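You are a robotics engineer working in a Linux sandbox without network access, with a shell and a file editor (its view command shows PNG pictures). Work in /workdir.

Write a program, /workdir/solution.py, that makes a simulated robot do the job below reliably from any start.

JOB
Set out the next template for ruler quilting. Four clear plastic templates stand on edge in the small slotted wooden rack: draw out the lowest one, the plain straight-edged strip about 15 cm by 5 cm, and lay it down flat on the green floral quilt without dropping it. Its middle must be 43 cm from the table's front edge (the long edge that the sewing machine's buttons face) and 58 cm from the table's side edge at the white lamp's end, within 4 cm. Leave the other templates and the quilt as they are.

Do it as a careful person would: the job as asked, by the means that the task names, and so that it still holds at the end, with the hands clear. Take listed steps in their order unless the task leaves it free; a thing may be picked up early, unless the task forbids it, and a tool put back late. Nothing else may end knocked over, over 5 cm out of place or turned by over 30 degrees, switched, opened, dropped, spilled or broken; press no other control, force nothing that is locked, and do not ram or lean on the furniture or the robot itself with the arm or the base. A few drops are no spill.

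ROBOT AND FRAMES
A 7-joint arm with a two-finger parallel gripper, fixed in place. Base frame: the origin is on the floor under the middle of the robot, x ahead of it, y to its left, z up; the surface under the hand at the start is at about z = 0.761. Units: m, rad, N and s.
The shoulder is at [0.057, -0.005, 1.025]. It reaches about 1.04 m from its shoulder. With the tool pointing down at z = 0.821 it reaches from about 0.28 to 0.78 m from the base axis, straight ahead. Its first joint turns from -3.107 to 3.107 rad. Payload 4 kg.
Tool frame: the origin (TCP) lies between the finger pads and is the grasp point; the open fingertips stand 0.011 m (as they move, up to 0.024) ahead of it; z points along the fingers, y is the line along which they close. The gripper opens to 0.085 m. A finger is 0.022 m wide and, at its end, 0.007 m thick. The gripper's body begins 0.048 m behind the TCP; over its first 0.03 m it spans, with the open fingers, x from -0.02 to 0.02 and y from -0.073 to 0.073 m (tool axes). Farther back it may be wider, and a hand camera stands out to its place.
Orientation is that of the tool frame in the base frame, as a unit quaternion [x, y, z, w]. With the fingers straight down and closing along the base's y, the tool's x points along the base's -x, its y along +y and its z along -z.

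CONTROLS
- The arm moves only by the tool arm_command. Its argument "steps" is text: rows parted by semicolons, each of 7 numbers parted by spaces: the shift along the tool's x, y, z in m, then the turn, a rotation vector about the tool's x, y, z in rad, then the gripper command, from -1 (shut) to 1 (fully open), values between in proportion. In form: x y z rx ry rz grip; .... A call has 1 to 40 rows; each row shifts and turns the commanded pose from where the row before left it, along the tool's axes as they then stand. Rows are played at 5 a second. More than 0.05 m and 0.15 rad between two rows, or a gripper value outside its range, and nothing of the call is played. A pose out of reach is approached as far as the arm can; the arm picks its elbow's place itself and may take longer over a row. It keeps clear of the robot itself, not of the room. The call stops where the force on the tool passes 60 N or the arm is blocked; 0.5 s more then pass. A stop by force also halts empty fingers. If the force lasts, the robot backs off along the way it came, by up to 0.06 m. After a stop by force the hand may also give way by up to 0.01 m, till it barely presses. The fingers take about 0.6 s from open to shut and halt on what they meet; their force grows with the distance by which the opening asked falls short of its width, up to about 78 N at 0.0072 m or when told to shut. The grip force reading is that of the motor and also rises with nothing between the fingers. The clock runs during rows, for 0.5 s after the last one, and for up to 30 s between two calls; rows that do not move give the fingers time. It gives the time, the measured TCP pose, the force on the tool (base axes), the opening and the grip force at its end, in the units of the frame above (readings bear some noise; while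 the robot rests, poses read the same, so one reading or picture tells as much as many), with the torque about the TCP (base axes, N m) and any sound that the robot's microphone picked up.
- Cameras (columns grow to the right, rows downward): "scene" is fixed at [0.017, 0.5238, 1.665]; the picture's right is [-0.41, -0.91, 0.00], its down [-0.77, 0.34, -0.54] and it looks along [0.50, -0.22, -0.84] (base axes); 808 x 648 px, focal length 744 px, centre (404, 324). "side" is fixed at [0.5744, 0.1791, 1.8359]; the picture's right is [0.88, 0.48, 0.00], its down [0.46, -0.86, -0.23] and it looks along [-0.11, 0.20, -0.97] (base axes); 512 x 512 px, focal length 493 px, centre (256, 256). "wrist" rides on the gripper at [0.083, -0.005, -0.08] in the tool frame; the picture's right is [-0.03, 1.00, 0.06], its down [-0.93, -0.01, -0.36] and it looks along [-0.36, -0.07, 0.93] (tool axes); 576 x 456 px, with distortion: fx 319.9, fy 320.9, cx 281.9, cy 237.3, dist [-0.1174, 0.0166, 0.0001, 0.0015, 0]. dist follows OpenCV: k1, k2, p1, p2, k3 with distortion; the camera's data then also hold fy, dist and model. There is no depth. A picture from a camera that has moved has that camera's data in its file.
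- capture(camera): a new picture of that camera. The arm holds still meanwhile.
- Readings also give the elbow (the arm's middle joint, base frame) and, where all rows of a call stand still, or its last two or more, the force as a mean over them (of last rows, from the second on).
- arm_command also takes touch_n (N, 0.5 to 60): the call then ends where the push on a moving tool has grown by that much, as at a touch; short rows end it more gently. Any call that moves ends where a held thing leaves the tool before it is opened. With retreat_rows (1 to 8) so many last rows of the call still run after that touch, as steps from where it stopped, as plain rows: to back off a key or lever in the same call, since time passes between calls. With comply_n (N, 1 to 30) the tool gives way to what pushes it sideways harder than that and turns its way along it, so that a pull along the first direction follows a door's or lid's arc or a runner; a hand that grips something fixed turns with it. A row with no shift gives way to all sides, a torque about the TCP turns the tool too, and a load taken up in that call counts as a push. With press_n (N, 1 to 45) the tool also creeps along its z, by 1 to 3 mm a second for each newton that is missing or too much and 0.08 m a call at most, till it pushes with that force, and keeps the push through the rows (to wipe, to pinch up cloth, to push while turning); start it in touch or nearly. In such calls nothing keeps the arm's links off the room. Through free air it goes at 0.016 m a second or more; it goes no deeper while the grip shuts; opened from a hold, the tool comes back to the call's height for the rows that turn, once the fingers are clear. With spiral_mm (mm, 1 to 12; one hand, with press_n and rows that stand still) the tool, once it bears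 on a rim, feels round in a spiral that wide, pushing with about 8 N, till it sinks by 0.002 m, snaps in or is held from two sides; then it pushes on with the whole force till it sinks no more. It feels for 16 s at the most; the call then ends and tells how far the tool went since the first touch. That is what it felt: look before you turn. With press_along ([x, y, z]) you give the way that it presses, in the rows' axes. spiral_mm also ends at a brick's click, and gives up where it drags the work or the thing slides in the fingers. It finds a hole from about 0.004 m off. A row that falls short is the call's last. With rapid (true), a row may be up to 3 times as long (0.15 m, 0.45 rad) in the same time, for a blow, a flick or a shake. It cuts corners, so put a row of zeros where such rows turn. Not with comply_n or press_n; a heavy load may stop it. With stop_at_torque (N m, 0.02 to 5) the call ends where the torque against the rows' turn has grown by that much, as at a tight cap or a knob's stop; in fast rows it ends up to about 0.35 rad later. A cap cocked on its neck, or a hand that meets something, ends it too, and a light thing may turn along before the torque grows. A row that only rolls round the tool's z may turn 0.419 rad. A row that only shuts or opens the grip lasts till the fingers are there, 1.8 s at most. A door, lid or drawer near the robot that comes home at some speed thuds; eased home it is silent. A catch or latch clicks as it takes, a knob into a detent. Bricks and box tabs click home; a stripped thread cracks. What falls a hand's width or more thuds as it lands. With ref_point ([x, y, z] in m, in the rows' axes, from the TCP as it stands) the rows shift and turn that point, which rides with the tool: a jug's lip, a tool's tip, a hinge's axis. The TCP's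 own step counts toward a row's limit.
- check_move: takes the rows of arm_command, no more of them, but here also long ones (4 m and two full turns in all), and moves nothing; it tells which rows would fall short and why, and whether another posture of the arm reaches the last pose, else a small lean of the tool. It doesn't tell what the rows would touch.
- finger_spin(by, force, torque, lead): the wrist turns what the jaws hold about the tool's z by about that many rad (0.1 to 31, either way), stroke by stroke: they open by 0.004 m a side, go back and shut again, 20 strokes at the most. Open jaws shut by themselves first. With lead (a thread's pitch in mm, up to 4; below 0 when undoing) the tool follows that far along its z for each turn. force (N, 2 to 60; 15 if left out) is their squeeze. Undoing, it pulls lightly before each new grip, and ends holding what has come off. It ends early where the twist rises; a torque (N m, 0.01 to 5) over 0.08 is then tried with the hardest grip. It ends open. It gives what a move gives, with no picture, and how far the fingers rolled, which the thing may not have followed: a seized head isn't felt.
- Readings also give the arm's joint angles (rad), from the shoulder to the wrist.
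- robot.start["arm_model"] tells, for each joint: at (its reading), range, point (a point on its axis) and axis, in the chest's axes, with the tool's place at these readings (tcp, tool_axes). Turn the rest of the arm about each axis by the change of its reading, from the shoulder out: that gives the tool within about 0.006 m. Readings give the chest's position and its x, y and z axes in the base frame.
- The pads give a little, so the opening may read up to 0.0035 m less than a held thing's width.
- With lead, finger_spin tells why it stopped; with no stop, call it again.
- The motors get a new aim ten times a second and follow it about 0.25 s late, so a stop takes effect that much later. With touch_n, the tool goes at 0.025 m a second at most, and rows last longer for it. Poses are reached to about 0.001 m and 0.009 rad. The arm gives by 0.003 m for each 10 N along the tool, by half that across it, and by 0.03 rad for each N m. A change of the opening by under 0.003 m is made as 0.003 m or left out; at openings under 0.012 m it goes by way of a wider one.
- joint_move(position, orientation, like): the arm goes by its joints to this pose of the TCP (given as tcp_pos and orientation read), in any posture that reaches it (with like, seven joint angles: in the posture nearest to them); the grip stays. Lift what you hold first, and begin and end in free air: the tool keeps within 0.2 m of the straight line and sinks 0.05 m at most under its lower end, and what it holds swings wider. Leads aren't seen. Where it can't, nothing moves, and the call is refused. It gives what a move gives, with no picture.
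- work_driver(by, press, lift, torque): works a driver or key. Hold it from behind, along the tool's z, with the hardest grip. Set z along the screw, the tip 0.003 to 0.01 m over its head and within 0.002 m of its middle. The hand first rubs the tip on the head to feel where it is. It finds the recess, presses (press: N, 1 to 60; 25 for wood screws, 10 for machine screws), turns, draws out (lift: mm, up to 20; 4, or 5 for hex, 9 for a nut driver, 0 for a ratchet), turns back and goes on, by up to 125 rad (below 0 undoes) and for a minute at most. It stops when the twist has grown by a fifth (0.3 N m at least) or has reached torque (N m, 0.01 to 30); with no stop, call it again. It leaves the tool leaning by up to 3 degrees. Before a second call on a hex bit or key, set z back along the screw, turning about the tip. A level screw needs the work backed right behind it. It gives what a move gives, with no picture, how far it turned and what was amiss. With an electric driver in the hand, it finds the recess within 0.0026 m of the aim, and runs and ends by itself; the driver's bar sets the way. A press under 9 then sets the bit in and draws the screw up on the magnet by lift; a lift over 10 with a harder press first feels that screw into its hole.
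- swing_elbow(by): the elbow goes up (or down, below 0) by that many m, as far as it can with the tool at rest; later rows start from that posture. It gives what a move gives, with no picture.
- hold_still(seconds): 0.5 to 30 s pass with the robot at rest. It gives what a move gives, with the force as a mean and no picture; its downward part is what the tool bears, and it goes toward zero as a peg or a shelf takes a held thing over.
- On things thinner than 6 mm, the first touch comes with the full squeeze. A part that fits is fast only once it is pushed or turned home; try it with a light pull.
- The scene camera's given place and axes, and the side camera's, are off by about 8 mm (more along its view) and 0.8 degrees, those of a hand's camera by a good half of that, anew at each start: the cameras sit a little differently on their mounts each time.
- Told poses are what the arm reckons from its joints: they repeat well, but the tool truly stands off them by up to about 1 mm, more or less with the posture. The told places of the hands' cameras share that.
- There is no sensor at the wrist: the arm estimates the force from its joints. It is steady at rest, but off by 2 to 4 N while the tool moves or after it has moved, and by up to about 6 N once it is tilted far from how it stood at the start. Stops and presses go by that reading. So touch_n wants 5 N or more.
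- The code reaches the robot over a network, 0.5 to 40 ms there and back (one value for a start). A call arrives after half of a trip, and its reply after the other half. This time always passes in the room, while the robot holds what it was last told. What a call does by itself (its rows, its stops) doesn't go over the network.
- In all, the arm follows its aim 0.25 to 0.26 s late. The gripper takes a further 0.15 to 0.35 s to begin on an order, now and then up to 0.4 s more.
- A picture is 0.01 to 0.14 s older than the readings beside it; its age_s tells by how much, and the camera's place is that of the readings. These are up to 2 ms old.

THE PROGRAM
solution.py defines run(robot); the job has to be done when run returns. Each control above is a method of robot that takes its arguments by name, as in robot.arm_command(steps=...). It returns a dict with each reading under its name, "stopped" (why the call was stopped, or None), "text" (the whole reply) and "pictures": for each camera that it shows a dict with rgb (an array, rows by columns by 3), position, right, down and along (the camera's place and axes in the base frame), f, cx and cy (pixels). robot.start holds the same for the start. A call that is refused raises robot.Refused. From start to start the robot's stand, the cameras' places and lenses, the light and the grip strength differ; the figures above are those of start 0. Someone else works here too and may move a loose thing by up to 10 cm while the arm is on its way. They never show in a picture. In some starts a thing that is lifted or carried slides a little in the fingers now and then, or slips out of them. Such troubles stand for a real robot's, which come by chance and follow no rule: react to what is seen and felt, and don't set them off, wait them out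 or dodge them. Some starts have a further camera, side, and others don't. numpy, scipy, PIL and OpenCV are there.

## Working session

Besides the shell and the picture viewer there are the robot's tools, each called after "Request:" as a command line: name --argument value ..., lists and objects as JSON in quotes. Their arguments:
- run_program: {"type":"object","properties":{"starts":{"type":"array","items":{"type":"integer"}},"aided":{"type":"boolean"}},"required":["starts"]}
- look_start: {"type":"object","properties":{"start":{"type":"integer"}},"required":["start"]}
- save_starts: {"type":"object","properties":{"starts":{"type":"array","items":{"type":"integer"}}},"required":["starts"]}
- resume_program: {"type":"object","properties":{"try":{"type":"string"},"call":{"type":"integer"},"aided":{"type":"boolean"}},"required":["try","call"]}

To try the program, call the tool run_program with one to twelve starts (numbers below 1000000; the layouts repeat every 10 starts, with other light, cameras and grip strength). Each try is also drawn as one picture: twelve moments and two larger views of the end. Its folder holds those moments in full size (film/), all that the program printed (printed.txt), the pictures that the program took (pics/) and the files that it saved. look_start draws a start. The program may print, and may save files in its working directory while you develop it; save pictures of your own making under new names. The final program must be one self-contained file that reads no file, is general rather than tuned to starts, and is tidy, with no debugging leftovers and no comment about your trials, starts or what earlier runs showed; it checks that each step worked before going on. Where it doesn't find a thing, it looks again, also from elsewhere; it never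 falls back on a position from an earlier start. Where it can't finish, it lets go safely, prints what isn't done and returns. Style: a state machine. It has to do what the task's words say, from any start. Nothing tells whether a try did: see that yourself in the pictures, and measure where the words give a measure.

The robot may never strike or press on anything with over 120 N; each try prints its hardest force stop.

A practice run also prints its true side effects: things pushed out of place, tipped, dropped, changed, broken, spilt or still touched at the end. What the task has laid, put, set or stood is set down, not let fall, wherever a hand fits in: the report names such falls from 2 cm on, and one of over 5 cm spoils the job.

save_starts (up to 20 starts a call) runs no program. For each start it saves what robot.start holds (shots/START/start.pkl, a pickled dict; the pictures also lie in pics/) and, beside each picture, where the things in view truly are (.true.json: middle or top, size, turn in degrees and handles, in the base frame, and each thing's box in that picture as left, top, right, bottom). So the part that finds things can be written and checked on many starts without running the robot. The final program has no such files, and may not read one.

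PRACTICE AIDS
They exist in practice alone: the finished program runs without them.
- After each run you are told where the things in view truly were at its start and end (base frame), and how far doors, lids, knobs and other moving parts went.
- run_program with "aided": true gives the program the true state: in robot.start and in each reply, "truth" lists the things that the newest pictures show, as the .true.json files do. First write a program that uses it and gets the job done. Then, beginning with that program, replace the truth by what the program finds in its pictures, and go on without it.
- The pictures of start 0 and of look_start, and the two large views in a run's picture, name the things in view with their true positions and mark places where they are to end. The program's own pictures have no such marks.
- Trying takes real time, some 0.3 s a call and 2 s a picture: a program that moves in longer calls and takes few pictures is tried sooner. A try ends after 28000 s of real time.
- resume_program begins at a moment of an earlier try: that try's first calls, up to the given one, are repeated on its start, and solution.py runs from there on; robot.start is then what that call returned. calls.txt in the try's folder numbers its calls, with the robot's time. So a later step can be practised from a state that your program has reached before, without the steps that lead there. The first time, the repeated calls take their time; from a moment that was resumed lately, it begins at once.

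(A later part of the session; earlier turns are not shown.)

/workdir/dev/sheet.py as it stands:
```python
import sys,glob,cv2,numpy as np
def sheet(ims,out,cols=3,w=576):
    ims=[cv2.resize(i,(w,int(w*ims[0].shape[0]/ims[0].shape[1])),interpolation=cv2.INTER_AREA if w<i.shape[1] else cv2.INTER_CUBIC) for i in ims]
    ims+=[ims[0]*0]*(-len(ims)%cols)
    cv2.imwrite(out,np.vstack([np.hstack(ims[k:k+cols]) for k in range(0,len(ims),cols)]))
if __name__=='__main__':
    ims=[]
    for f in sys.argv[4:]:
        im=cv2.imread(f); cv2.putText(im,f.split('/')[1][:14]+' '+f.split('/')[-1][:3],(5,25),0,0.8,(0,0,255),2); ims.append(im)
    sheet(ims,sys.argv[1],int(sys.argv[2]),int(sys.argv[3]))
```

Request:
run_program --starts '[0,2,3,4,5,6,7,18,9,11]' --aided true

```text
start 0: the program ran to its end; ended at 84 s after 69 calls; force stops 0; side effects: none; picture: runs/004_start0/film.png
truly, at the start (base frame, m): straight template middle [0.292, 0.483, 0.794], turned -174.0 degrees; floral quilt middle [0.926, 0.461, 0.763], its own corners [[0.637, 0.182, 0.764], [1.205, 0.173, 0.764], [1.215, 0.74, 0.764], [0.647, 0.75, 0.764]], 100% lying open; marker cap middle [0.54, 0.158, 0.765], turned 14.0 degrees; fabric marker middle [0.526, 0.212, 0.766], turned 14.0 degrees; square ruler middle [0.349, 0.21, 0.762], turned 21.0 degrees
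truly, at the end (base frame, m): straight template middle [0.767, 0.283, 0.768], turned 155.0 degrees; floral quilt middle [0.926, 0.461, 0.763], its own corners [[0.637, 0.182, 0.764], [1.205, 0.173, 0.764], [1.215, 0.74, 0.764], [0.647, 0.75, 0.764]], 100% lying open; seam creaser middle [0.437, 0.446, 0.763], turned 117.0 degrees; fabric marker middle [0.526, 0.212, 0.766], turned 14.0 degrees; arc template middle [0.288, 0.523, 0.806], turned 6.0 degrees; marker cap middle [0.54, 0.158, 0.765], turned 14.0 degrees; square ruler middle [0.349, 0.21, 0.762], turned 21.0 degrees; wave template middle [0.284, 0.563, 0.813], turned 6.0 degrees; template rack middle [0.286, 0.543, 0.774], turned 6.0 degrees; circle template middle [0.28, 0.602, 0.824], turned 6.0 degrees; presser foot lever middle [0.916, 0.514, 0.881], turned to -0.0 degrees (shut 0.0, open 50.0)
truly, parts that move: tension dial turns from -40 (shut) to 40 (open) degrees: 0 at the start, 0 to 0 on the way, 0 at the end; start-stop button slides from 0 (shut) to 3 (open) mm: -0 at the start, -0 to -0 on the way, -0 at the end; presser foot lever turns from 0 (shut) to 50 (open) degrees: -0 at the start, -0 to -0 on the way, -0 at the end; needle bar slides from -1 (shut) to 33 (open) mm: -0 at the start, -0 to -0 on the way, -0 at the end; ruler foot slides from 0 (shut) to 11 (open) mm: -0 at the start, -0 to -0 on the way, -0 at the end; thread take-up slides from -2 (shut) to 36 (open) mm: -0 at the start, -0 to -0 on the way, -0 at the end; daylight lamp button slides from 0 (shut) to 3 (open) mm: -0 at the start, -0 to -0 on the way, -0 at the end; speed control slides from -32 (shut) to 32 (open) mm: 0 at the start, 0 to 0 on the way, 0 at the end
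[0.76600437 0.28199436 0.764     ]

start 2: the program ran to its end; ended at 84 s after 69 calls; force stops 0; side effects: none; picture: runs/004_start2/film.png
truly, at the start (base frame, m): straight template middle [0.377, 0.357, 0.797], turned 178.0 degrees; floral quilt middle [1.001, 0.245, 0.766], its own corners [[0.675, 0.01, 0.767], [1.236, -0.08, 0.767], [1.326, 0.48, 0.767], [0.766, 0.571, 0.767]], 100% lying open; arc template middle [0.378, 0.397, 0.809], turned -2.0 degrees; wave template middle [0.38, 0.437, 0.816], turned -2.0 degrees; circle template middle [0.381, 0.477, 0.827], turned -2.0 degrees; template rack middle [0.379, 0.417, 0.777], turned -2.0 degrees; seam creaser middle [0.601, 0.265, 0.766], turned 91.0 degrees; square ruler middle [0.417, 0.029, 0.765], turned 59.0 degrees; fabric marker middle [0.569, 0.055, 0.769], turned 6.0 degrees
truly, at the end (base frame, m): straight template middle [0.822, 0.096, 0.771], turned 141.0 degrees; floral quilt middle [1.001, 0.245, 0.766], its own corners [[0.675, 0.01, 0.767], [1.236, -0.08, 0.767], [1.326, 0.48, 0.767], [0.766, 0.571, 0.767]], 100% lying open; seam creaser middle [0.601, 0.265, 0.766], turned 91.0 degrees; fabric marker middle [0.569, 0.055, 0.769], turned 6.0 degrees; marker cap middle [0.575, 0.0, 0.768], turned 6.0 degrees; arc template middle [0.378, 0.397, 0.809], turned -2.0 degrees; square ruler middle [0.417, 0.029, 0.765], turned 59.0 degrees; wave template middle [0.38, 0.437, 0.816], turned -2.0 degrees; template rack middle [0.379, 0.417, 0.777], turned -2.0 degrees; circle template middle [0.381, 0.477, 0.827], turned -2.0 degrees
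truly, parts that move: tension dial turns from -40 (shut) to 40 (open) degrees: 0 at the start, 0 to 0 on the way, 0 at the end; start-stop button slides from 0 (shut) to 3 (open) mm: -0 at the start, -0 to -0 on the way, -0 at the end; presser foot lever turns from 0 (shut) to 50 (open) degrees: -0 at the start, -0 to -0 on the way, -0 at the end; needle bar slides from -1 (shut) to 33 (open) mm: -0 at the start, -0 to -0 on the way, -0 at the end; ruler foot slides from 0 (shut) to 11 (open) mm: -0 at the start, -0 to -0 on the way, -0 at the end; thread take-up slides from -2 (shut) to 36 (open) mm: -0 at the start, -0 to -0 on the way, -0 at the end; needle button slides from 0 (shut) to 3 (open) mm: -0 at the start, -0 to -0 on the way, -0 at the end; speed control slides from -32 (shut) to 32 (open) mm: 0 at the start, 0 to 0 on the way, 0 at the end
[0.81695654 0.09055644 0.767     ]

start 3: the program ran to its end; ended at 86 s after 69 calls; force stops 0; side effects: none; picture: runs/004_start3/film.png
truly, at the start (base frame, m): straight template middle [0.347, 0.44, 0.794], turned -177.0 degrees; floral quilt middle [0.979, 0.389, 0.764], its own corners [[0.677, 0.124, 0.765], [1.244, 0.087, 0.765], [1.28, 0.654, 0.765], [0.714, 0.69, 0.765]], 100% lying open; square ruler middle [0.404, 0.14, 0.763], turned 3.0 degrees; arc template middle [0.345, 0.48, 0.807], turned 3.0 degrees; wave template middle [0.342, 0.52, 0.813], turned 3.0 degrees; template rack middle [0.343, 0.5, 0.774], turned 3.0 degrees; circle template middle [0.34, 0.56, 0.824], turned 3.0 degrees; fabric marker middle [0.567, 0.158, 0.766], turned 11.0 degrees; seam creaser middle [0.567, 0.396, 0.764], turned 27.0 degrees; marker cap middle [0.579, 0.104, 0.766], turned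 11.0 degrees
truly, at the end (base frame, m): straight template middle [0.813, 0.222, 0.768], turned 150.0 degrees; floral quilt middle [0.979, 0.389, 0.764], its own corners [[0.677, 0.124, 0.765], [1.244, 0.087, 0.765], [1.28, 0.654, 0.765], [0.714, 0.69, 0.765]], 100% lying open; seam creaser middle [0.567, 0.396, 0.764], turned 27.0 degrees; fabric marker middle [0.567, 0.158, 0.766], turned 11.0 degrees; marker cap middle [0.579, 0.104, 0.766], turned 11.0 degrees; arc template middle [0.345, 0.48, 0.807], turned 3.0 degrees; square ruler middle [0.404, 0.14, 0.763], turned 3.0 degrees; wave template middle [0.342, 0.52, 0.813], turned 3.0 degrees; template rack middle [0.343, 0.5, 0.774], turned 3.0 degrees; circle template middle [0.34, 0.56, 0.824], turned 3.0 degrees
truly, parts that move: tension dial turns from -40 (shut) to 40 (open) degrees: 0 at the start, 0 to 0 on the way, 0 at the end; start-stop button slides from 0 (shut) to 3 (open) mm: -0 at the start, -0 to -0 on the way, -0 at the end; thread take-up slides from -2 (shut) to 36 (open) mm: -0 at the start, -0 to -0 on the way, -0 at the end; presser foot lever turns from 0 (shut) to 50 (open) degrees: -0 at the start, -0 to -0 on the way, -0 at the end; needle bar slides from -1 (shut) to 33 (open) mm: -0 at the start, -0 to -0 on the way, -0 at the end; ruler foot slides from 0 (shut) to 11 (open) mm: -0 at the start, -0 to -0 on the way, -0 at the end; needle button slides from 0 (shut) to 3 (open) mm: -0 at the start, -0 to -0 on the way, -0 at the end; speed control slides from -32 (shut) to 32 (open) mm: 0 at the start, 0 to 0 on the way, 0 at the end
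[0.81077719 0.2175129  0.765     ]

start 4: the program ran to its end; ended at 87 s after 69 calls; force stops 0; side effects: none; picture: runs/004_start4/film.png
truly, at the start (base frame, m): straight template middle [0.341, 0.384, 0.785], turned -179.0 degrees; floral quilt middle [0.97, 0.307, 0.755], its own corners [[0.658, 0.054, 0.756], [1.223, -0.005, 0.756], [1.282, 0.56, 0.756], [0.717, 0.619, 0.756]], 100% lying open; arc template middle [0.34, 0.424, 0.798], turned 1.0 degrees; wave template middle [0.34, 0.464, 0.804], turned 1.0 degrees; circle template middle [0.339, 0.504, 0.815], turned 1.0 degrees; template rack middle [0.34, 0.444, 0.765], turned 1.0 degrees; seam creaser middle [0.499, 0.322, 0.755], turned -97.0 degrees; fabric marker middle [0.549, 0.093, 0.757], turned 9.0 degrees; square ruler middle [0.351, 0.02, 0.754], turned 3.0 degrees
truly, at the end (base frame, m): straight template middle [0.796, 0.145, 0.759], turned 145.0 degrees; floral quilt middle [0.97, 0.307, 0.755], its own corners [[0.658, 0.054, 0.756], [1.223, -0.005, 0.756], [1.282, 0.56, 0.756], [0.717, 0.619, 0.756]], 100% lying open; seam creaser middle [0.499, 0.322, 0.755], turned -97.0 degrees; fabric marker middle [0.549, 0.093, 0.757], turned 9.0 degrees; marker cap middle [0.559, 0.039, 0.757], turned 9.0 degrees; arc template middle [0.34, 0.424, 0.798], turned 1.0 degrees; wave template middle [0.34, 0.464, 0.804], turned 1.0 degrees; template rack middle [0.34, 0.444, 0.765], turned 1.0 degrees; circle template middle [0.339, 0.504, 0.815], turned 1.0 degrees; square ruler middle [0.351, 0.02, 0.754], turned 3.0 degrees
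truly, parts that move: tension dial turns from -40 (shut) to 40 (open) degrees: 0 at the start, 0 to 0 on the way, 0 at the end; start-stop button slides from 0 (shut) to 3 (open) mm: -0 at the start, -0 to -0 on the way, -0 at the end; thread take-up slides from -2 (shut) to 36 (open) mm: -0 at the start, -0 to -0 on the way, -0 at the end; presser foot lever turns from 0 (shut) to 50 (open) degrees: -0 at the start, -0 to -0 on the way, -0 at the end; needle bar slides from -1 (shut) to 33 (open) mm: -0 at the start, -0 to -0 on the way, -0 at the end; ruler foot slides from 0 (shut) to 11 (open) mm: -0 at the start, -0 to -0 on the way, -0 at the end; needle button slides from 0 (shut) to 3 (open) mm: -0 at the start, -0 to -0 on the way, -0 at the end; speed control slides from -32 (shut) to 32 (open) mm: 0 at the start, 0 to 0 on the way, 0 at the end
[0.79531134 0.14224169 0.756     ]

start 5: the program ran to its end; ended at 80 s after 69 calls; force stops 0; side effects: none; picture: runs/004_start5/film.png
truly, at the start (base frame, m): straight template middle [0.373, 0.319, 0.788], turned 173.0 degrees; floral quilt middle [0.986, 0.16, 0.758], its own corners [[0.643, -0.049, 0.759], [1.196, -0.183, 0.759], [1.329, 0.369, 0.759], [0.777, 0.503, 0.759]], 100% lying open; fabric marker middle [0.541, 0.004, 0.76], turned 1.0 degrees; marker cap middle [0.543, -0.052, 0.76], turned 1.0 degrees; square ruler middle [0.37, 0.025, 0.757], turned 29.0 degrees; seam creaser middle [0.585, 0.284, 0.758], turned 87.0 degrees; arc template middle [0.377, 0.359, 0.801], turned -7.0 degrees; wave template middle [0.382, 0.399, 0.807], turned -7.0 degrees; template rack middle [0.38, 0.379, 0.768], turned -7.0 degrees; circle template middle [0.386, 0.438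, 0.818], turned -7.0 degrees
truly, at the end (base frame, m): straight template middle [0.791, 0.021, 0.762], turned 136.0 degrees; floral quilt middle [0.986, 0.16, 0.758], its own corners [[0.643, -0.049, 0.759], [1.196, -0.183, 0.759], [1.329, 0.369, 0.759], [0.777, 0.503, 0.759]], 100% lying open; fabric marker middle [0.541, 0.004, 0.76], turned 1.0 degrees; seam creaser middle [0.585, 0.284, 0.758], turned 87.0 degrees; marker cap middle [0.543, -0.052, 0.76], turned 1.0 degrees; square ruler middle [0.37, 0.025, 0.757], turned 29.0 degrees; arc template middle [0.377, 0.359, 0.801], turned -7.0 degrees; wave template middle [0.382, 0.399, 0.807], turned -7.0 degrees; template rack middle [0.38, 0.379, 0.768], turned -7.0 degrees; circle template middle [0.386, 0.438, 0.818], turned -7.0 degrees
truly, parts that move: tension dial turns from -40 (shut) to 40 (open) degrees: 0 at the start, 0 to 0 on the way, 0 at the end; start-stop button slides from 0 (shut) to 3 (open) mm: -0 at the start, -0 to -0 on the way, -0 at the end; presser foot lever turns from 0 (shut) to 50 (open) degrees: -0 at the start, -0 to -0 on the way, -0 at the end; needle bar slides from -1 (shut) to 33 (open) mm: -0 at the start, -0 to -0 on the way, -0 at the end; ruler foot slides from 0 (shut) to 11 (open) mm: -0 at the start, -0 to -0 on the way, -0 at the end; thread take-up slides from -2 (shut) to 36 (open) mm: -0 at the start, -0 to -0 on the way, -0 at the end; needle button slides from 0 (shut) to 3 (open) mm: -0 at the start, -0 to -0 on the way, -0 at the end; speed control slides from -32 (shut) to 32 (open) mm: 0 at the start, 0 to 0 on the way, 0 at the end
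[0.79084764 0.02015255 0.759     ]

start 6: the program ran to its end; ended at 82 s after 69 calls; force stops 0; side effects: none; picture: runs/004_start6/film.png
truly, at the start (base frame, m): straight template middle [0.333, 0.455, 0.783], turned -174.0 degrees; floral quilt middle [0.967, 0.431, 0.753], its own corners [[0.677, 0.153, 0.754], [1.245, 0.141, 0.754], [1.257, 0.709, 0.754], [0.689, 0.721, 0.754]], 100% lying open; square ruler middle [0.408, 0.19, 0.752], turned 8.0 degrees; fabric marker middle [0.566, 0.183, 0.755], turned 14.0 degrees; seam creaser middle [0.537, 0.389, 0.753], turned 92.0 degrees; marker cap middle [0.58, 0.129, 0.755], turned 14.0 degrees; arc template middle [0.329, 0.495, 0.796], turned 6.0 degrees; wave template middle [0.325, 0.535, 0.802], turned 6.0 degrees; template rack middle [0.327, 0.515, 0.763], turned 6.0 degrees; circle template middle [0.321, 0.575, 0.813], turned 6.0 degrees
truly, at the end (base frame, m): straight template middle [0.808, 0.257, 0.757], turned 152.0 degrees; floral quilt middle [0.967, 0.431, 0.753], its own corners [[0.677, 0.153, 0.754], [1.245, 0.141, 0.754], [1.257, 0.709, 0.754], [0.689, 0.721, 0.754]], 100% lying open; seam creaser middle [0.537, 0.389, 0.753], turned 92.0 degrees; fabric marker middle [0.566, 0.183, 0.755], turned 14.0 degrees; marker cap middle [0.58, 0.129, 0.755], turned 14.0 degrees; square ruler middle [0.408, 0.19, 0.752], turned 8.0 degrees; arc template middle [0.329, 0.495, 0.796], turned 6.0 degrees; wave template middle [0.325, 0.535, 0.802], turned 6.0 degrees; template rack middle [0.327, 0.515, 0.763], turned 6.0 degrees; circle template middle [0.321, 0.575, 0.813], turned 6.0 degrees; presser foot lever middle [0.957, 0.483, 0.871], turned to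 -0.0 degrees (shut 0.0, open 50.0)
truly, parts that move: tension dial turns from -40 (shut) to 40 (open) degrees: 0 at the start, 0 to 0 on the way, 0 at the end; start-stop button slides from 0 (shut) to 3 (open) mm: -0 at the start, -0 to -0 on the way, -0 at the end; thread take-up slides from -2 (shut) to 36 (open) mm: -0 at the start, -0 to -0 on the way, -0 at the end; presser foot lever turns from 0 (shut) to 50 (open) degrees: -0 at the start, -0 to -0 on the way, -0 at the end; needle bar slides from -1 (shut) to 33 (open) mm: -0 at the start, -0 to -0 on the way, -0 at the end; ruler foot slides from 0 (shut) to 11 (open) mm: -0 at the start, -0 to -0 on the way, -0 at the end; needle button slides from 0 (shut) to 3 (open) mm: -0 at the start, -0 to -0 on the way, -0 at the end; speed control slides from -32 (shut) to 32 (open) mm: 0 at the start, 0 to 0 on the way, 0 at the end
[0.80653053 0.25231184 0.754     ]

start 7: the program ran to its end; ended at 80 s after 69 calls; force stops 0; side effects: none; picture: runs/004_start7/film.png
truly, at the start (base frame, m): straight template middle [0.36, 0.344, 0.802], turned 175.0 degrees; floral quilt middle [0.978, 0.2, 0.771], its own corners [[0.641, -0.018, 0.772], [1.196, -0.137, 0.772], [1.315, 0.418, 0.772], [0.76, 0.537, 0.772]], 100% lying open; circle template middle [0.371, 0.463, 0.832], turned -5.0 degrees; wave template middle [0.367, 0.423, 0.821], turned -5.0 degrees; arc template middle [0.364, 0.383, 0.814], turned -5.0 degrees; template rack middle [0.366, 0.403, 0.782], turned -5.0 degrees; seam creaser middle [0.51, 0.336, 0.771], turned 99.0 degrees
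truly, at the end (base frame, m): straight template middle [0.789, 0.059, 0.776], turned 139.0 degrees; floral quilt middle [0.978, 0.2, 0.771], its own corners [[0.641, -0.018, 0.772], [1.196, -0.137, 0.772], [1.315, 0.418, 0.772], [0.76, 0.537, 0.772]], 100% lying open; fabric marker middle [0.537, 0.032, 0.774], turned 3.0 degrees; seam creaser middle [0.51, 0.336, 0.771], turned 99.0 degrees; marker cap middle [0.541, -0.023, 0.773], turned 3.0 degrees; square ruler middle [0.389, 0.028, 0.77], turned 50.0 degrees; arc template middle [0.364, 0.383, 0.814], turned -5.0 degrees; wave template middle [0.367, 0.423, 0.821], turned -5.0 degrees; template rack middle [0.366, 0.403, 0.782], turned -5.0 degrees; circle template middle [0.371, 0.463, 0.832], turned -5.0 degrees; presser foot lever middle [0.979, 0.253, 0.889], turned to -0.0 degrees (shut 0.0, open 50.0)
truly, parts that move: tension dial turns from -40 (shut) to 40 (open) degrees: 0 at the start, 0 to 0 on the way, 0 at the end; start-stop button slides from 0 (shut) to 3 (open) mm: -0 at the start, -0 to -0 on the way, -0 at the end; presser foot lever turns from 0 (shut) to 50 (open) degrees: -0 at the start, -0 to -0 on the way, -0 at the end; needle bar slides from -1 (shut) to 33 (open) mm: -0 at the start, -0 to -0 on the way, -0 at the end; ruler foot slides from 0 (shut) to 11 (open) mm: -0 at the start, -0 to -0 on the way, -0 at the end; thread take-up slides from -2 (shut) to 36 (open) mm: -0 at the start, -0 to -0 on the way, -0 at the end; needle button slides from 0 (shut) to 3 (open) mm: -0 at the start, -0 to -0 on the way, -0 at the end; speed control slides from -32 (shut) to 32 (open) mm: 0 at the start, 0 to 0 on the way, 0 at the end
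[0.78696223 0.05504811 0.772     ]

start 18: the program ran to its end; ended at 96 s after 69 calls; force stops 0; side effects: none; picture: runs/004_start18/film.png
truly, at the start (base frame, m): straight template middle [0.34, 0.378, 0.795], turned -180.0 degrees; floral quilt middle [0.968, 0.291, 0.764], its own corners [[0.652, 0.043, 0.765], [1.216, -0.025, 0.765], [1.284, 0.538, 0.765], [0.72, 0.607, 0.765]], 100% lying open; marker cap middle [0.553, 0.029, 0.766], turned 8.0 degrees; square ruler middle [0.408, 0.062, 0.763], turned 32.0 degrees; fabric marker middle [0.544, 0.084, 0.767], turned 8.0 degrees
truly, at the end (base frame, m): straight template middle [0.792, 0.13, 0.769], turned 144.0 degrees; floral quilt middle [0.968, 0.291, 0.764], its own corners [[0.652, 0.043, 0.765], [1.216, -0.025, 0.765], [1.284, 0.538, 0.765], [0.72, 0.607, 0.765]], 100% lying open; seam creaser middle [0.533, 0.31, 0.764], turned 123.0 degrees; fabric marker middle [0.544, 0.084, 0.767], turned 8.0 degrees; marker cap middle [0.553, 0.029, 0.766], turned 8.0 degrees; arc template middle [0.34, 0.418, 0.807], turned 0.0 degrees; square ruler middle [0.408, 0.062, 0.763], turned 32.0 degrees; wave template middle [0.34, 0.458, 0.814], turned 0.0 degrees; template rack middle [0.34, 0.438, 0.775], turned 0.0 degrees; circle template middle [0.34, 0.498, 0.825], turned 0.0 degrees
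truly, parts that move: tension dial turns from -40 (shut) to 40 (open) degrees: 0 at the start, 0 to 0 on the way, 0 at the end; start-stop button slides from 0 (shut) to 3 (open) mm: -0 at the start, -0 to -0 on the way, -0 at the end; presser foot lever turns from 0 (shut) to 50 (open) degrees: -0 at the start, -0 to -0 on the way, -0 at the end; needle bar slides from -1 (shut) to 33 (open) mm: -0 at the start, -0 to -0 on the way, -0 at the end; ruler foot slides from 0 (shut) to 11 (open) mm: -0 at the start, -0 to -0 on the way, -0 at the end; thread take-up slides from -2 (shut) to 36 (open) mm: -0 at the start, -0 to -0 on the way, -0 at the end; needle button slides from 0 (shut) to 3 (open) mm: -0 at the start, -0 to -0 on the way, -0 at the end; speed control slides from -32 (shut) to 32 (open) mm: 0 at the start, 0 to 0 on the way, 0 at the end
[0.79070046 0.12904176 0.765     ]

start 9: the program ran to its end; ended at 82 s after 69 calls; force stops 0; side effects: none; picture: runs/004_start9/film.png
truly, at the start (base frame, m): straight template middle [0.407, 0.317, 0.785], turned 177.0 degrees; floral quilt middle [1.03, 0.2, 0.755], its own corners [[0.702, -0.032, 0.756], [1.262, -0.128, 0.756], [1.358, 0.432, 0.756], [0.798, 0.528, 0.756]], 100% lying open; circle template middle [0.413, 0.437, 0.815], turned -3.0 degrees; wave template middle [0.411, 0.397, 0.804], turned -3.0 degrees; arc template middle [0.409, 0.357, 0.798], turned -3.0 degrees; template rack middle [0.41, 0.377, 0.765], turned -3.0 degrees; daylight lamp plug middle [0.401, 0.826, 0.882], turned -3.0 degrees; seam creaser middle [0.609, 0.214, 0.755], turned -101.0 degrees
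truly, at the end (base frame, m): straight template middle [0.845, 0.05, 0.759], turned 137.0 degrees; floral quilt middle [1.03, 0.2, 0.755], its own corners [[0.702, -0.032, 0.756], [1.262, -0.128, 0.756], [1.358, 0.432, 0.756], [0.798, 0.528, 0.756]], 100% lying open; seam creaser middle [0.609, 0.214, 0.755], turned -101.0 degrees; fabric marker middle [0.597, 0.014, 0.757], turned 5.0 degrees; marker cap middle [0.603, -0.041, 0.757], turned 5.0 degrees; square ruler middle [0.415, 0.031, 0.754], turned -15.0 degrees; arc template middle [0.409, 0.357, 0.798], turned -3.0 degrees; wave template middle [0.411, 0.397, 0.804], turned -3.0 degrees; template rack middle [0.41, 0.377, 0.765], turned -3.0 degrees; circle template middle [0.413, 0.437, 0.815], turned -3.0 degrees
truly, parts that move: tension dial turns from -40 (shut) to 40 (open) degrees: 0 at the start, 0 to 0 on the way, 0 at the end; start-stop button slides from 0 (shut) to 3 (open) mm: -0 at the start, -0 to -0 on the way, -0 at the end; presser foot lever turns from 0 (shut) to 50 (open) degrees: -0 at the start, -0 to -0 on the way, -0 at the end; needle bar slides from -1 (shut) to 33 (open) mm: -0 at the start, -0 to -0 on the way, -0 at the end; ruler foot slides from 0 (shut) to 11 (open) mm: -0 at the start, -0 to -0 on the way, -0 at the end; thread take-up slides from -2 (shut) to 36 (open) mm: -0 at the start, -0 to -0 on the way, -0 at the end; needle button slides from 0 (shut) to 3 (open) mm: -0 at the start, -0 to -0 on the way, -0 at the end; speed control slides from -32 (shut) to 32 (open) mm: 0 at the start, 0 to 0 on the way, 0 at the end
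[0.84481082 0.04703208 0.756     ]

start 11: the program ran to its end; ended at 84 s after 69 calls; force stops 0; side effects: none; picture: runs/004_start11/film.png
truly, at the start (base frame, m): straight template middle [0.409, 0.343, 0.799], turned 174.0 degrees; floral quilt middle [1.024, 0.19, 0.768], its own corners [[0.683, -0.023, 0.769], [1.237, -0.15, 0.769], [1.364, 0.403, 0.769], [0.811, 0.53, 0.769]], 100% lying open; square ruler middle [0.428, 0.003, 0.767], turned -39.0 degrees; fabric marker middle [0.581, 0.029, 0.771], turned 2.0 degrees; marker cap middle [0.583, -0.027, 0.77], turned 2.0 degrees
truly, at the end (base frame, m): straight template middle [0.831, 0.051, 0.773], turned 138.0 degrees; floral quilt middle [1.024, 0.19, 0.768], its own corners [[0.683, -0.023, 0.769], [1.237, -0.15, 0.769], [1.364, 0.403, 0.769], [0.811, 0.53, 0.769]], 100% lying open; seam creaser middle [0.635, 0.296, 0.768], turned 41.0 degrees; fabric marker middle [0.581, 0.029, 0.771], turned 2.0 degrees; marker cap middle [0.583, -0.027, 0.77], turned 2.0 degrees; arc template middle [0.413, 0.382, 0.811], turned -6.0 degrees; square ruler middle [0.428, 0.003, 0.767], turned -39.0 degrees; wave template middle [0.417, 0.422, 0.818], turned -6.0 degrees; template rack middle [0.415, 0.402, 0.779], turned -6.0 degrees; circle template middle [0.421, 0.462, 0.829], turned -6.0 degrees; presser foot lever middle [1.025, 0.243, 0.886], turned to -0.0 degrees (shut 0.0, open 50.0)
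truly, parts that move: tension dial turns from -40 (shut) to 40 (open) degrees: 0 at the start, 0 to 0 on the way, 0 at the end; presser foot lever turns from 0 (shut) to 50 (open) degrees: -0 at the start, -0 to -0 on the way, -0 at the end; needle bar slides from -1 (shut) to 33 (open) mm: -0 at the start, -0 to -0 on the way, -0 at the end; ruler foot slides from 0 (shut) to 11 (open) mm: -0 at the start, -0 to -0 on the way, -0 at the end; start-stop button slides from 0 (shut) to 3 (open) mm: -0 at the start, -0 to -0 on the way, -0 at the end; thread take-up slides from -2 (shut) to 36 (open) mm: -0 at the start, -0 to -0 on the way, -0 at the end; needle button slides from 0 (shut) to 3 (open) mm: -0 at the start, -0 to -0 on the way, -0 at the end; speed control slides from -32 (shut) to 32 (open) mm: 0 at the start, 0 to 0 on the way, 0 at the end
[0.82997993 0.04797817 0.769     ]
```

```bash
cd /workdir; grep '^t ' runs/004_start2/moves.txt | cut -c1-230 | sed 's/  */ /g'; for d in runs/004_*; do echo $d $(grep '^t ' $d/moves.txt | sed -n '16,20p' | grep -o 'array([^)]*)' | sed 's/array//;s/ //g'); done; grep -h '^t ' runs/004_*/moves.txt | sed 's/.*err //' | awk '$1>0.003' | grep -v 'stopped in row' | cut -c1-100
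```

```text
t 4.3 [0.25 0.289 1.099] err 0.0005 0.005 None [0.6, -1.2, -1.5] 0.0853 [ 0.2 0.5 -1.2 1.4 0.3 1.8 2.6] ([0.377, 0.357, 0.797], 178.0, 90, array([-0.202, -0.051, 0.261])) [] 0.3
t 7.4 [0.361 0.126 1.099] err 0.0018 0.009 None [-1.2, -0.9, -0.5] 0.0853 [-0.4 0.4 -1.1 1.4 0.2 1.7 2.7] ([0.377, 0.357, 0.797], 178.0, 90, array([-0.159, 0.217, 0.272])) [] 1.0
t 10.3 [ 0.376 -0.072 1.099] err 0.0006 0.004 None [-1.8, -2.0, -2.3] 0.0853 [-0.9 0.3 -0.9 1.5 0.2 1.7 2.9] ([0.377, 0.357, 0.797], 178.0, 90, array([0.011, 0.42 , 0.315])) [] 0.9
t 13.4 [ 0.289 -0.25 1.099] err 0.0015 0.002 None [0.0, -0.9, -1.7] 0.0853 [-1.3 0.3 -0.7 1.4 0.2 1.7 3. ] ([0.377, 0.357, 0.797], 178.0, 90, array([0.254, 0.511, 0.375])) [] 1.1
t 17.5 [ 0.663 -0.287 1.028] err 0.0018 0.006 None [0.6, -0.9, 0.5] 0.0853 [-0.6 0.9 -0.6 0.6 0.5 1.6 3. ] ([0.377, 0.357, 0.797], 178.0, 90, array([0.553, 0.465, 0.173])) [] 1.5
t 21.2 [0.727 0.014 0.954] err 0.0007 0.009 None [0.3, -1.7, 2.1] 0.0853 [-0.6 1. -0.8 0.9 0. 1.2 2.3] ([0.377, 0.357, 0.797], 178.0, 90, array([ 0.376, -0.23 , 0.266])) [] 1.3
t 27.1 [0.725 0.053 0.942] err 0.0037 0.201 None [-1.2, -1.2, -0.1] 0.0853 [-0.3 1.3 -1.8 1. 1.7 1.8 3.1] ([0.377, 0.357, 0.797], 178.0, 90, array([0.12 , 0.465, 0.058])) [] 2.5
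t 29.8 [0.728 0.075 0.947] err 0.0008 0.005 None [-0.4, -0.5, 0.8] 0.0853 [-0.2 1.3 -1.7 0.8 1.5 1.8 2.6] ([0.377, 0.357, 0.797], 178.0, 90, array([0.34 , 0.311, 0.112])) [] 0.9
t 32.9 [0.57 0.208 1.011] err 0.0013 0.005 None [1.4, -1.0, -2.4] 0.0853 [ 0.1 1.1 -1.4 0.7 1. 2. 2.6] ([0.377, 0.357, 0.797], 178.0, 90, array([0.084, 0.203, 0.239])) [] 1.1
t 37.2 [0.37 0.412 0.978] err 0.0012 0.005 None [-0.1, -1.3, -2.6] 0.0853 [ 0.3 1. -1.3 1.1 0.6 1.6 1.7] ([0.377, 0.357, 0.797], 178.0, 90, array([-0.058, -0.054, 0.172])) [] 1.6
t 40.5 [0.355 0.338 0.936] err 0.0011 0.009 None [-0.7, -3.1, -1.0] 0.0853 [-0.3 1. -1.5 1.9 0.8 0.9 1.7] ([0.377, 0.357, 0.797], 178.0, 90, array([-0.046, -0.047, 0.125])) [] 1.1
t 44.5 [0.348 0.454 0.951] err 0.001 0.005 None [-0.7, -0.9, -1.2] 0.0853 [ 0.7 1. -1.1 0.9 0.8 1.8 1.6] ([0.377, 0.357, 0.797], 178.0, 90, array([-0.051, -0.052, 0.169])) [] 1.5
t 47.7 [0.377 0.357 0.942] err 0.0009 0.004 None [0.5, -1.7, -1.5] 0.018 [ 0.2 0.8 -1.2 1.5 0.8 1.4 1.6] ([0.377, 0.357, 0.797], 178.0, 90, array([ 0. , -0. , 0.146])) [] 1.1
t 49.8 [0.377 0.357 0.867] err 0.0008 0.007 None [0.6, -1.5, -1.3] 0.018 [ 0.2 0.9 -1.2 1.6 0.9 1.2 1.5] ([0.377, 0.357, 0.797], 178.0, 90, array([-0.001, -0.001, 0.071])) [] 0.7
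t 53.1 [0.377 0.357 0.826] err 0.0009 0.002 None [0.8, -0.6, 1.0] 0.018 [ 0.2 1. -1.1 1.7 1. 1.1 1.5] ([0.377, 0.357, 0.797], 178.0, 90, array([-0.001, -0. , 0.029])) [] 1.3
t 55.3 [0.376 0.357 0.826] err 0.0001 0.0 None [1.1, -0.6, -0.3] 0.006 [ 0.2 1. -1.1 1.7 1. 1.1 1.5] ([0.377, 0.358, 0.797], 178.0, 90, array([-0.001, 0.001, 0.029])) [] 1.9
t 58.6 [0.376 0.357 0.861] err 0.0009 0.001 None [0.1, -1.6, -1.9] 0.006 [ 0.2 0.9 -1.1 1.6 0.9 1.2 1.5] ([0.377, 0.358, 0.832], 178.0, 90, array([-0. , 0. , 0.03])) [] 3.0
t 61.5 [0.393 0.257 0.861] err 0.0007 0.001 None [-1.7, 0.6, -0.9] 0.006 [-0.1 0.9 -1.2 1.8 0.9 1.1 1.6] ([0.394, 0.257, 0.832], 178.0, 90, array([-0. , 0. , 0.029])) [] 2.1
t 67.8 [0.809 0.08 0.83 ] err 0.0023 0.005 None [-1.0, -1.0, 1.0] 0.006 [-0.6 1.4 -1.4 1.1 0.9 0.7 2.2] ([0.822, 0.097, 0.808], 141.0, 45, array([-0. , 0.001, 0.029])) [] 5.6
t 71.1 [0.809 0.08 0.8 ] err 0.0063 0.009 stopped in row 8: the force on the tool changed by as much as was asked; the commanded pose now lies on the row's line, as far along as the tool got [-1.3, -1.4, 4.3] 0.006 [-0.6 1.5 -1
t 72.8 [0.809 0.08 0.807] err 0.0016 0.012 None [-1.3, -2.7, 2.7] 0.0305 [-0.6 1.5 -1.3 1.1 1. 0.7 2.2] ([0.822, 0.096, 0.781], 142.0, 26, array([-0.001, -0.003, 0.032])) [] 21.8
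t 74.2 [0.803 0.073 0.802] err 0.0007 0.003 None [-0.1, -1.0, 4.7] 0.0305 [-0.6 1.5 -1.3 1.1 1. 0.7 2.2] ([0.822, 0.096, 0.771], 141.0, 0, array([-0.001, -0.001, 0.044])) [] 18.7
t 75.7 [0.79 0.057 0.803] err 0.0006 0.009 None [-0.1, -1.7, 1.1] 0.0305 [-0.7 1.5 -1.3 1.2 1. 0.7 2.2] ([0.822, 0.096, 0.771], 141.0, 0, array([-0. , 0.013, 0.057])) [] 20.2
t 76.8 [0.772 0.034 0.883] err 0.0013 0.005 None [1.7, -0.1, 0.3] 0.0305 [-0.7 1.3 -1.4 1.2 0.9 0.8 2.2] ([0.822, 0.096, 0.771], 141.0, 0, array([-0.001, -0.023, 0.136])) [] 4.8
t 79.5 [0.728 0.075 0.947] err 0.001 0.006 None [-1.6, -1.5, -0.8] 0.0853 [-0.2 1.1 -1.2 0.8 1.1 1.6 2.7] ([0.822, 0.096, 0.771], 141.0, 0, array([-0.073, 0.012, 0.186])) [] 1.5
t 83.4 [0.57 0.208 1.011] err 0.0011 0.008 None [0.1, -0.6, -1.8] 0.0853 [ 0.1 1. -1.3 0.8 0.9 2. 2.7] ([0.822, 0.096, 0.771], 141.0, 0, array([-0.248, -0.188, 0.189])) [] 1.7
runs/004_start0 ([-0.001,-0.,0.029]) ([-0.,-0.,0.03]) ([-0.,-0.,0.029]) ([-0.,-0.001,0.03]) ([0.,-0.001,0.03])
runs/004_start11 ([0.,-0.001,0.029]) ([0.,-0.,0.029]) ([0.001,-0.001,0.029]) ([0.001,-0.,0.03]) ([0.001,0.,0.029])
runs/004_start18 ([-0.,-0.,0.029]) ([-0.,0.,0.03]) ([0.,-0.,0.029]) ([-0.,-0.,0.03]) ([0.,0.,0.029])
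runs/004_start2 ([-0.001,0.001,0.029]) ([-0.,0.,0.03]) ([-0.,0.,0.029]) ([-0.,0.001,0.029]) ([-0.001,0.001,0.028])
runs/004_start3 ([0.,-0.,0.029]) ([0.001,0.,0.029]) ([0.,0.,0.029]) ([-0.,-0.,0.029]) ([0.001,0.,0.029])
runs/004_start4 ([0.001,-0.001,0.03]) ([0.,-0.001,0.029]) ([0.,-0.001,0.029]) ([0.001,-0.001,0.029]) ([0.001,-0.,0.029])
runs/004_start5 ([-0.001,-0.,0.03]) ([-0.,-0.,0.029]) ([0.,0.,0.029]) ([0.,-0.,0.029]) ([-0.,-0.,0.03])
runs/004_start6 ([-0.,0.,0.029]) ([-0.001,0.,0.028]) ([-0.001,-0.,0.028]) ([-0.,0.,0.029]) ([-0.,0.,0.029])
runs/004_start7 ([0.001,-0.,0.03]) ([0.,-0.,0.03]) ([0.,-0.,0.03]) ([0.,0.,0.03]) ([-0.,0.,0.03])
runs/004_start9 ([0.,0.,0.029]) ([0.,-0.,0.028]) ([-0.,0.,0.029]) ([0.001,0.,0.029]) ([0.,-0.,0.029])
0.0075 0.199 None [-2.7, 0.2, 0.8] 0.0853 [-0.1  1.3 -1.8  1.1  1.6  1.7  3.1] ([0.292, 0.483, 0.794
0.006 0.175 None [-0.1, -0.2, 1.1] 0.0852 [-0.4  1.2 -1.7  1.1  1.6  1.6  3.1] ([0.409, 0.343, 0.799
0.0043 0.188 None [-0.5, 2.0, 0.9] 0.085 [-0.3  1.3 -1.8  1.1  1.6  1.8  3.1] ([0.34, 0.378, 0.795],
0.0037 0.201 None [-1.2, -1.2, -0.1] 0.0853 [-0.3  1.3 -1.8  1.   1.7  1.8  3.1] ([0.377, 0.357, 0.7
0.0101 0.303 None [-0.1, -0.4, 1.0] 0.0852 [-0.1  1.3 -1.8  1.   1.7  1.7  3.1] ([0.347, 0.44, 0.794
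0.004 0.006 None [0.8, 1.2, 1.1] 0.0853 [-0.6  0.8 -0.6  0.8  0.5  1.5  3. ] ([0.341, 0.384, 0.785],
0.0106 0.295 None [-0.8, 0.7, 1.8] 0.0852 [-0.1  1.3 -1.7  1.   1.7  1.6  3.1] ([0.333, 0.455, 0.783
0.0068 0.222 None [2.5, 0.4, 0.5] 0.0853 [-0.3  1.3 -1.7  0.9  1.7  1.7  3.1] ([0.407, 0.317, 0.785]
```

```bash
cd /workdir; cat > dev/lg.py <<'E'
import pickle,glob,sys,cv2,numpy as np
sys.path.insert(0,'dev'); sys.path.insert(0,'.')
from sheet import sheet
def load(d): return {e[0]:e for e in pickle.load(open(d+'/log.pkl','rb')) if e[1]=='wrist'}
if __name__=='__main__':
    ims=[]
    for d in sorted(glob.glob(sys.argv[1])):
        L=load(d)
        for n in sys.argv[4:]:
            im=L[n][2]['rgb'][:,:,::-1].copy(); cv2.putText(im,d[9:]+' '+n,(5,25),0,0.8,(0,0,255),2); ims.append(im)
    sheet(ims,'dev/a.png',int(sys.argv[2]),int(sys.argv[3]))
E
python3 dev/lg.py 'runs/004_*' 6 330 survey3 foot r1
```

```text
(no output)
```

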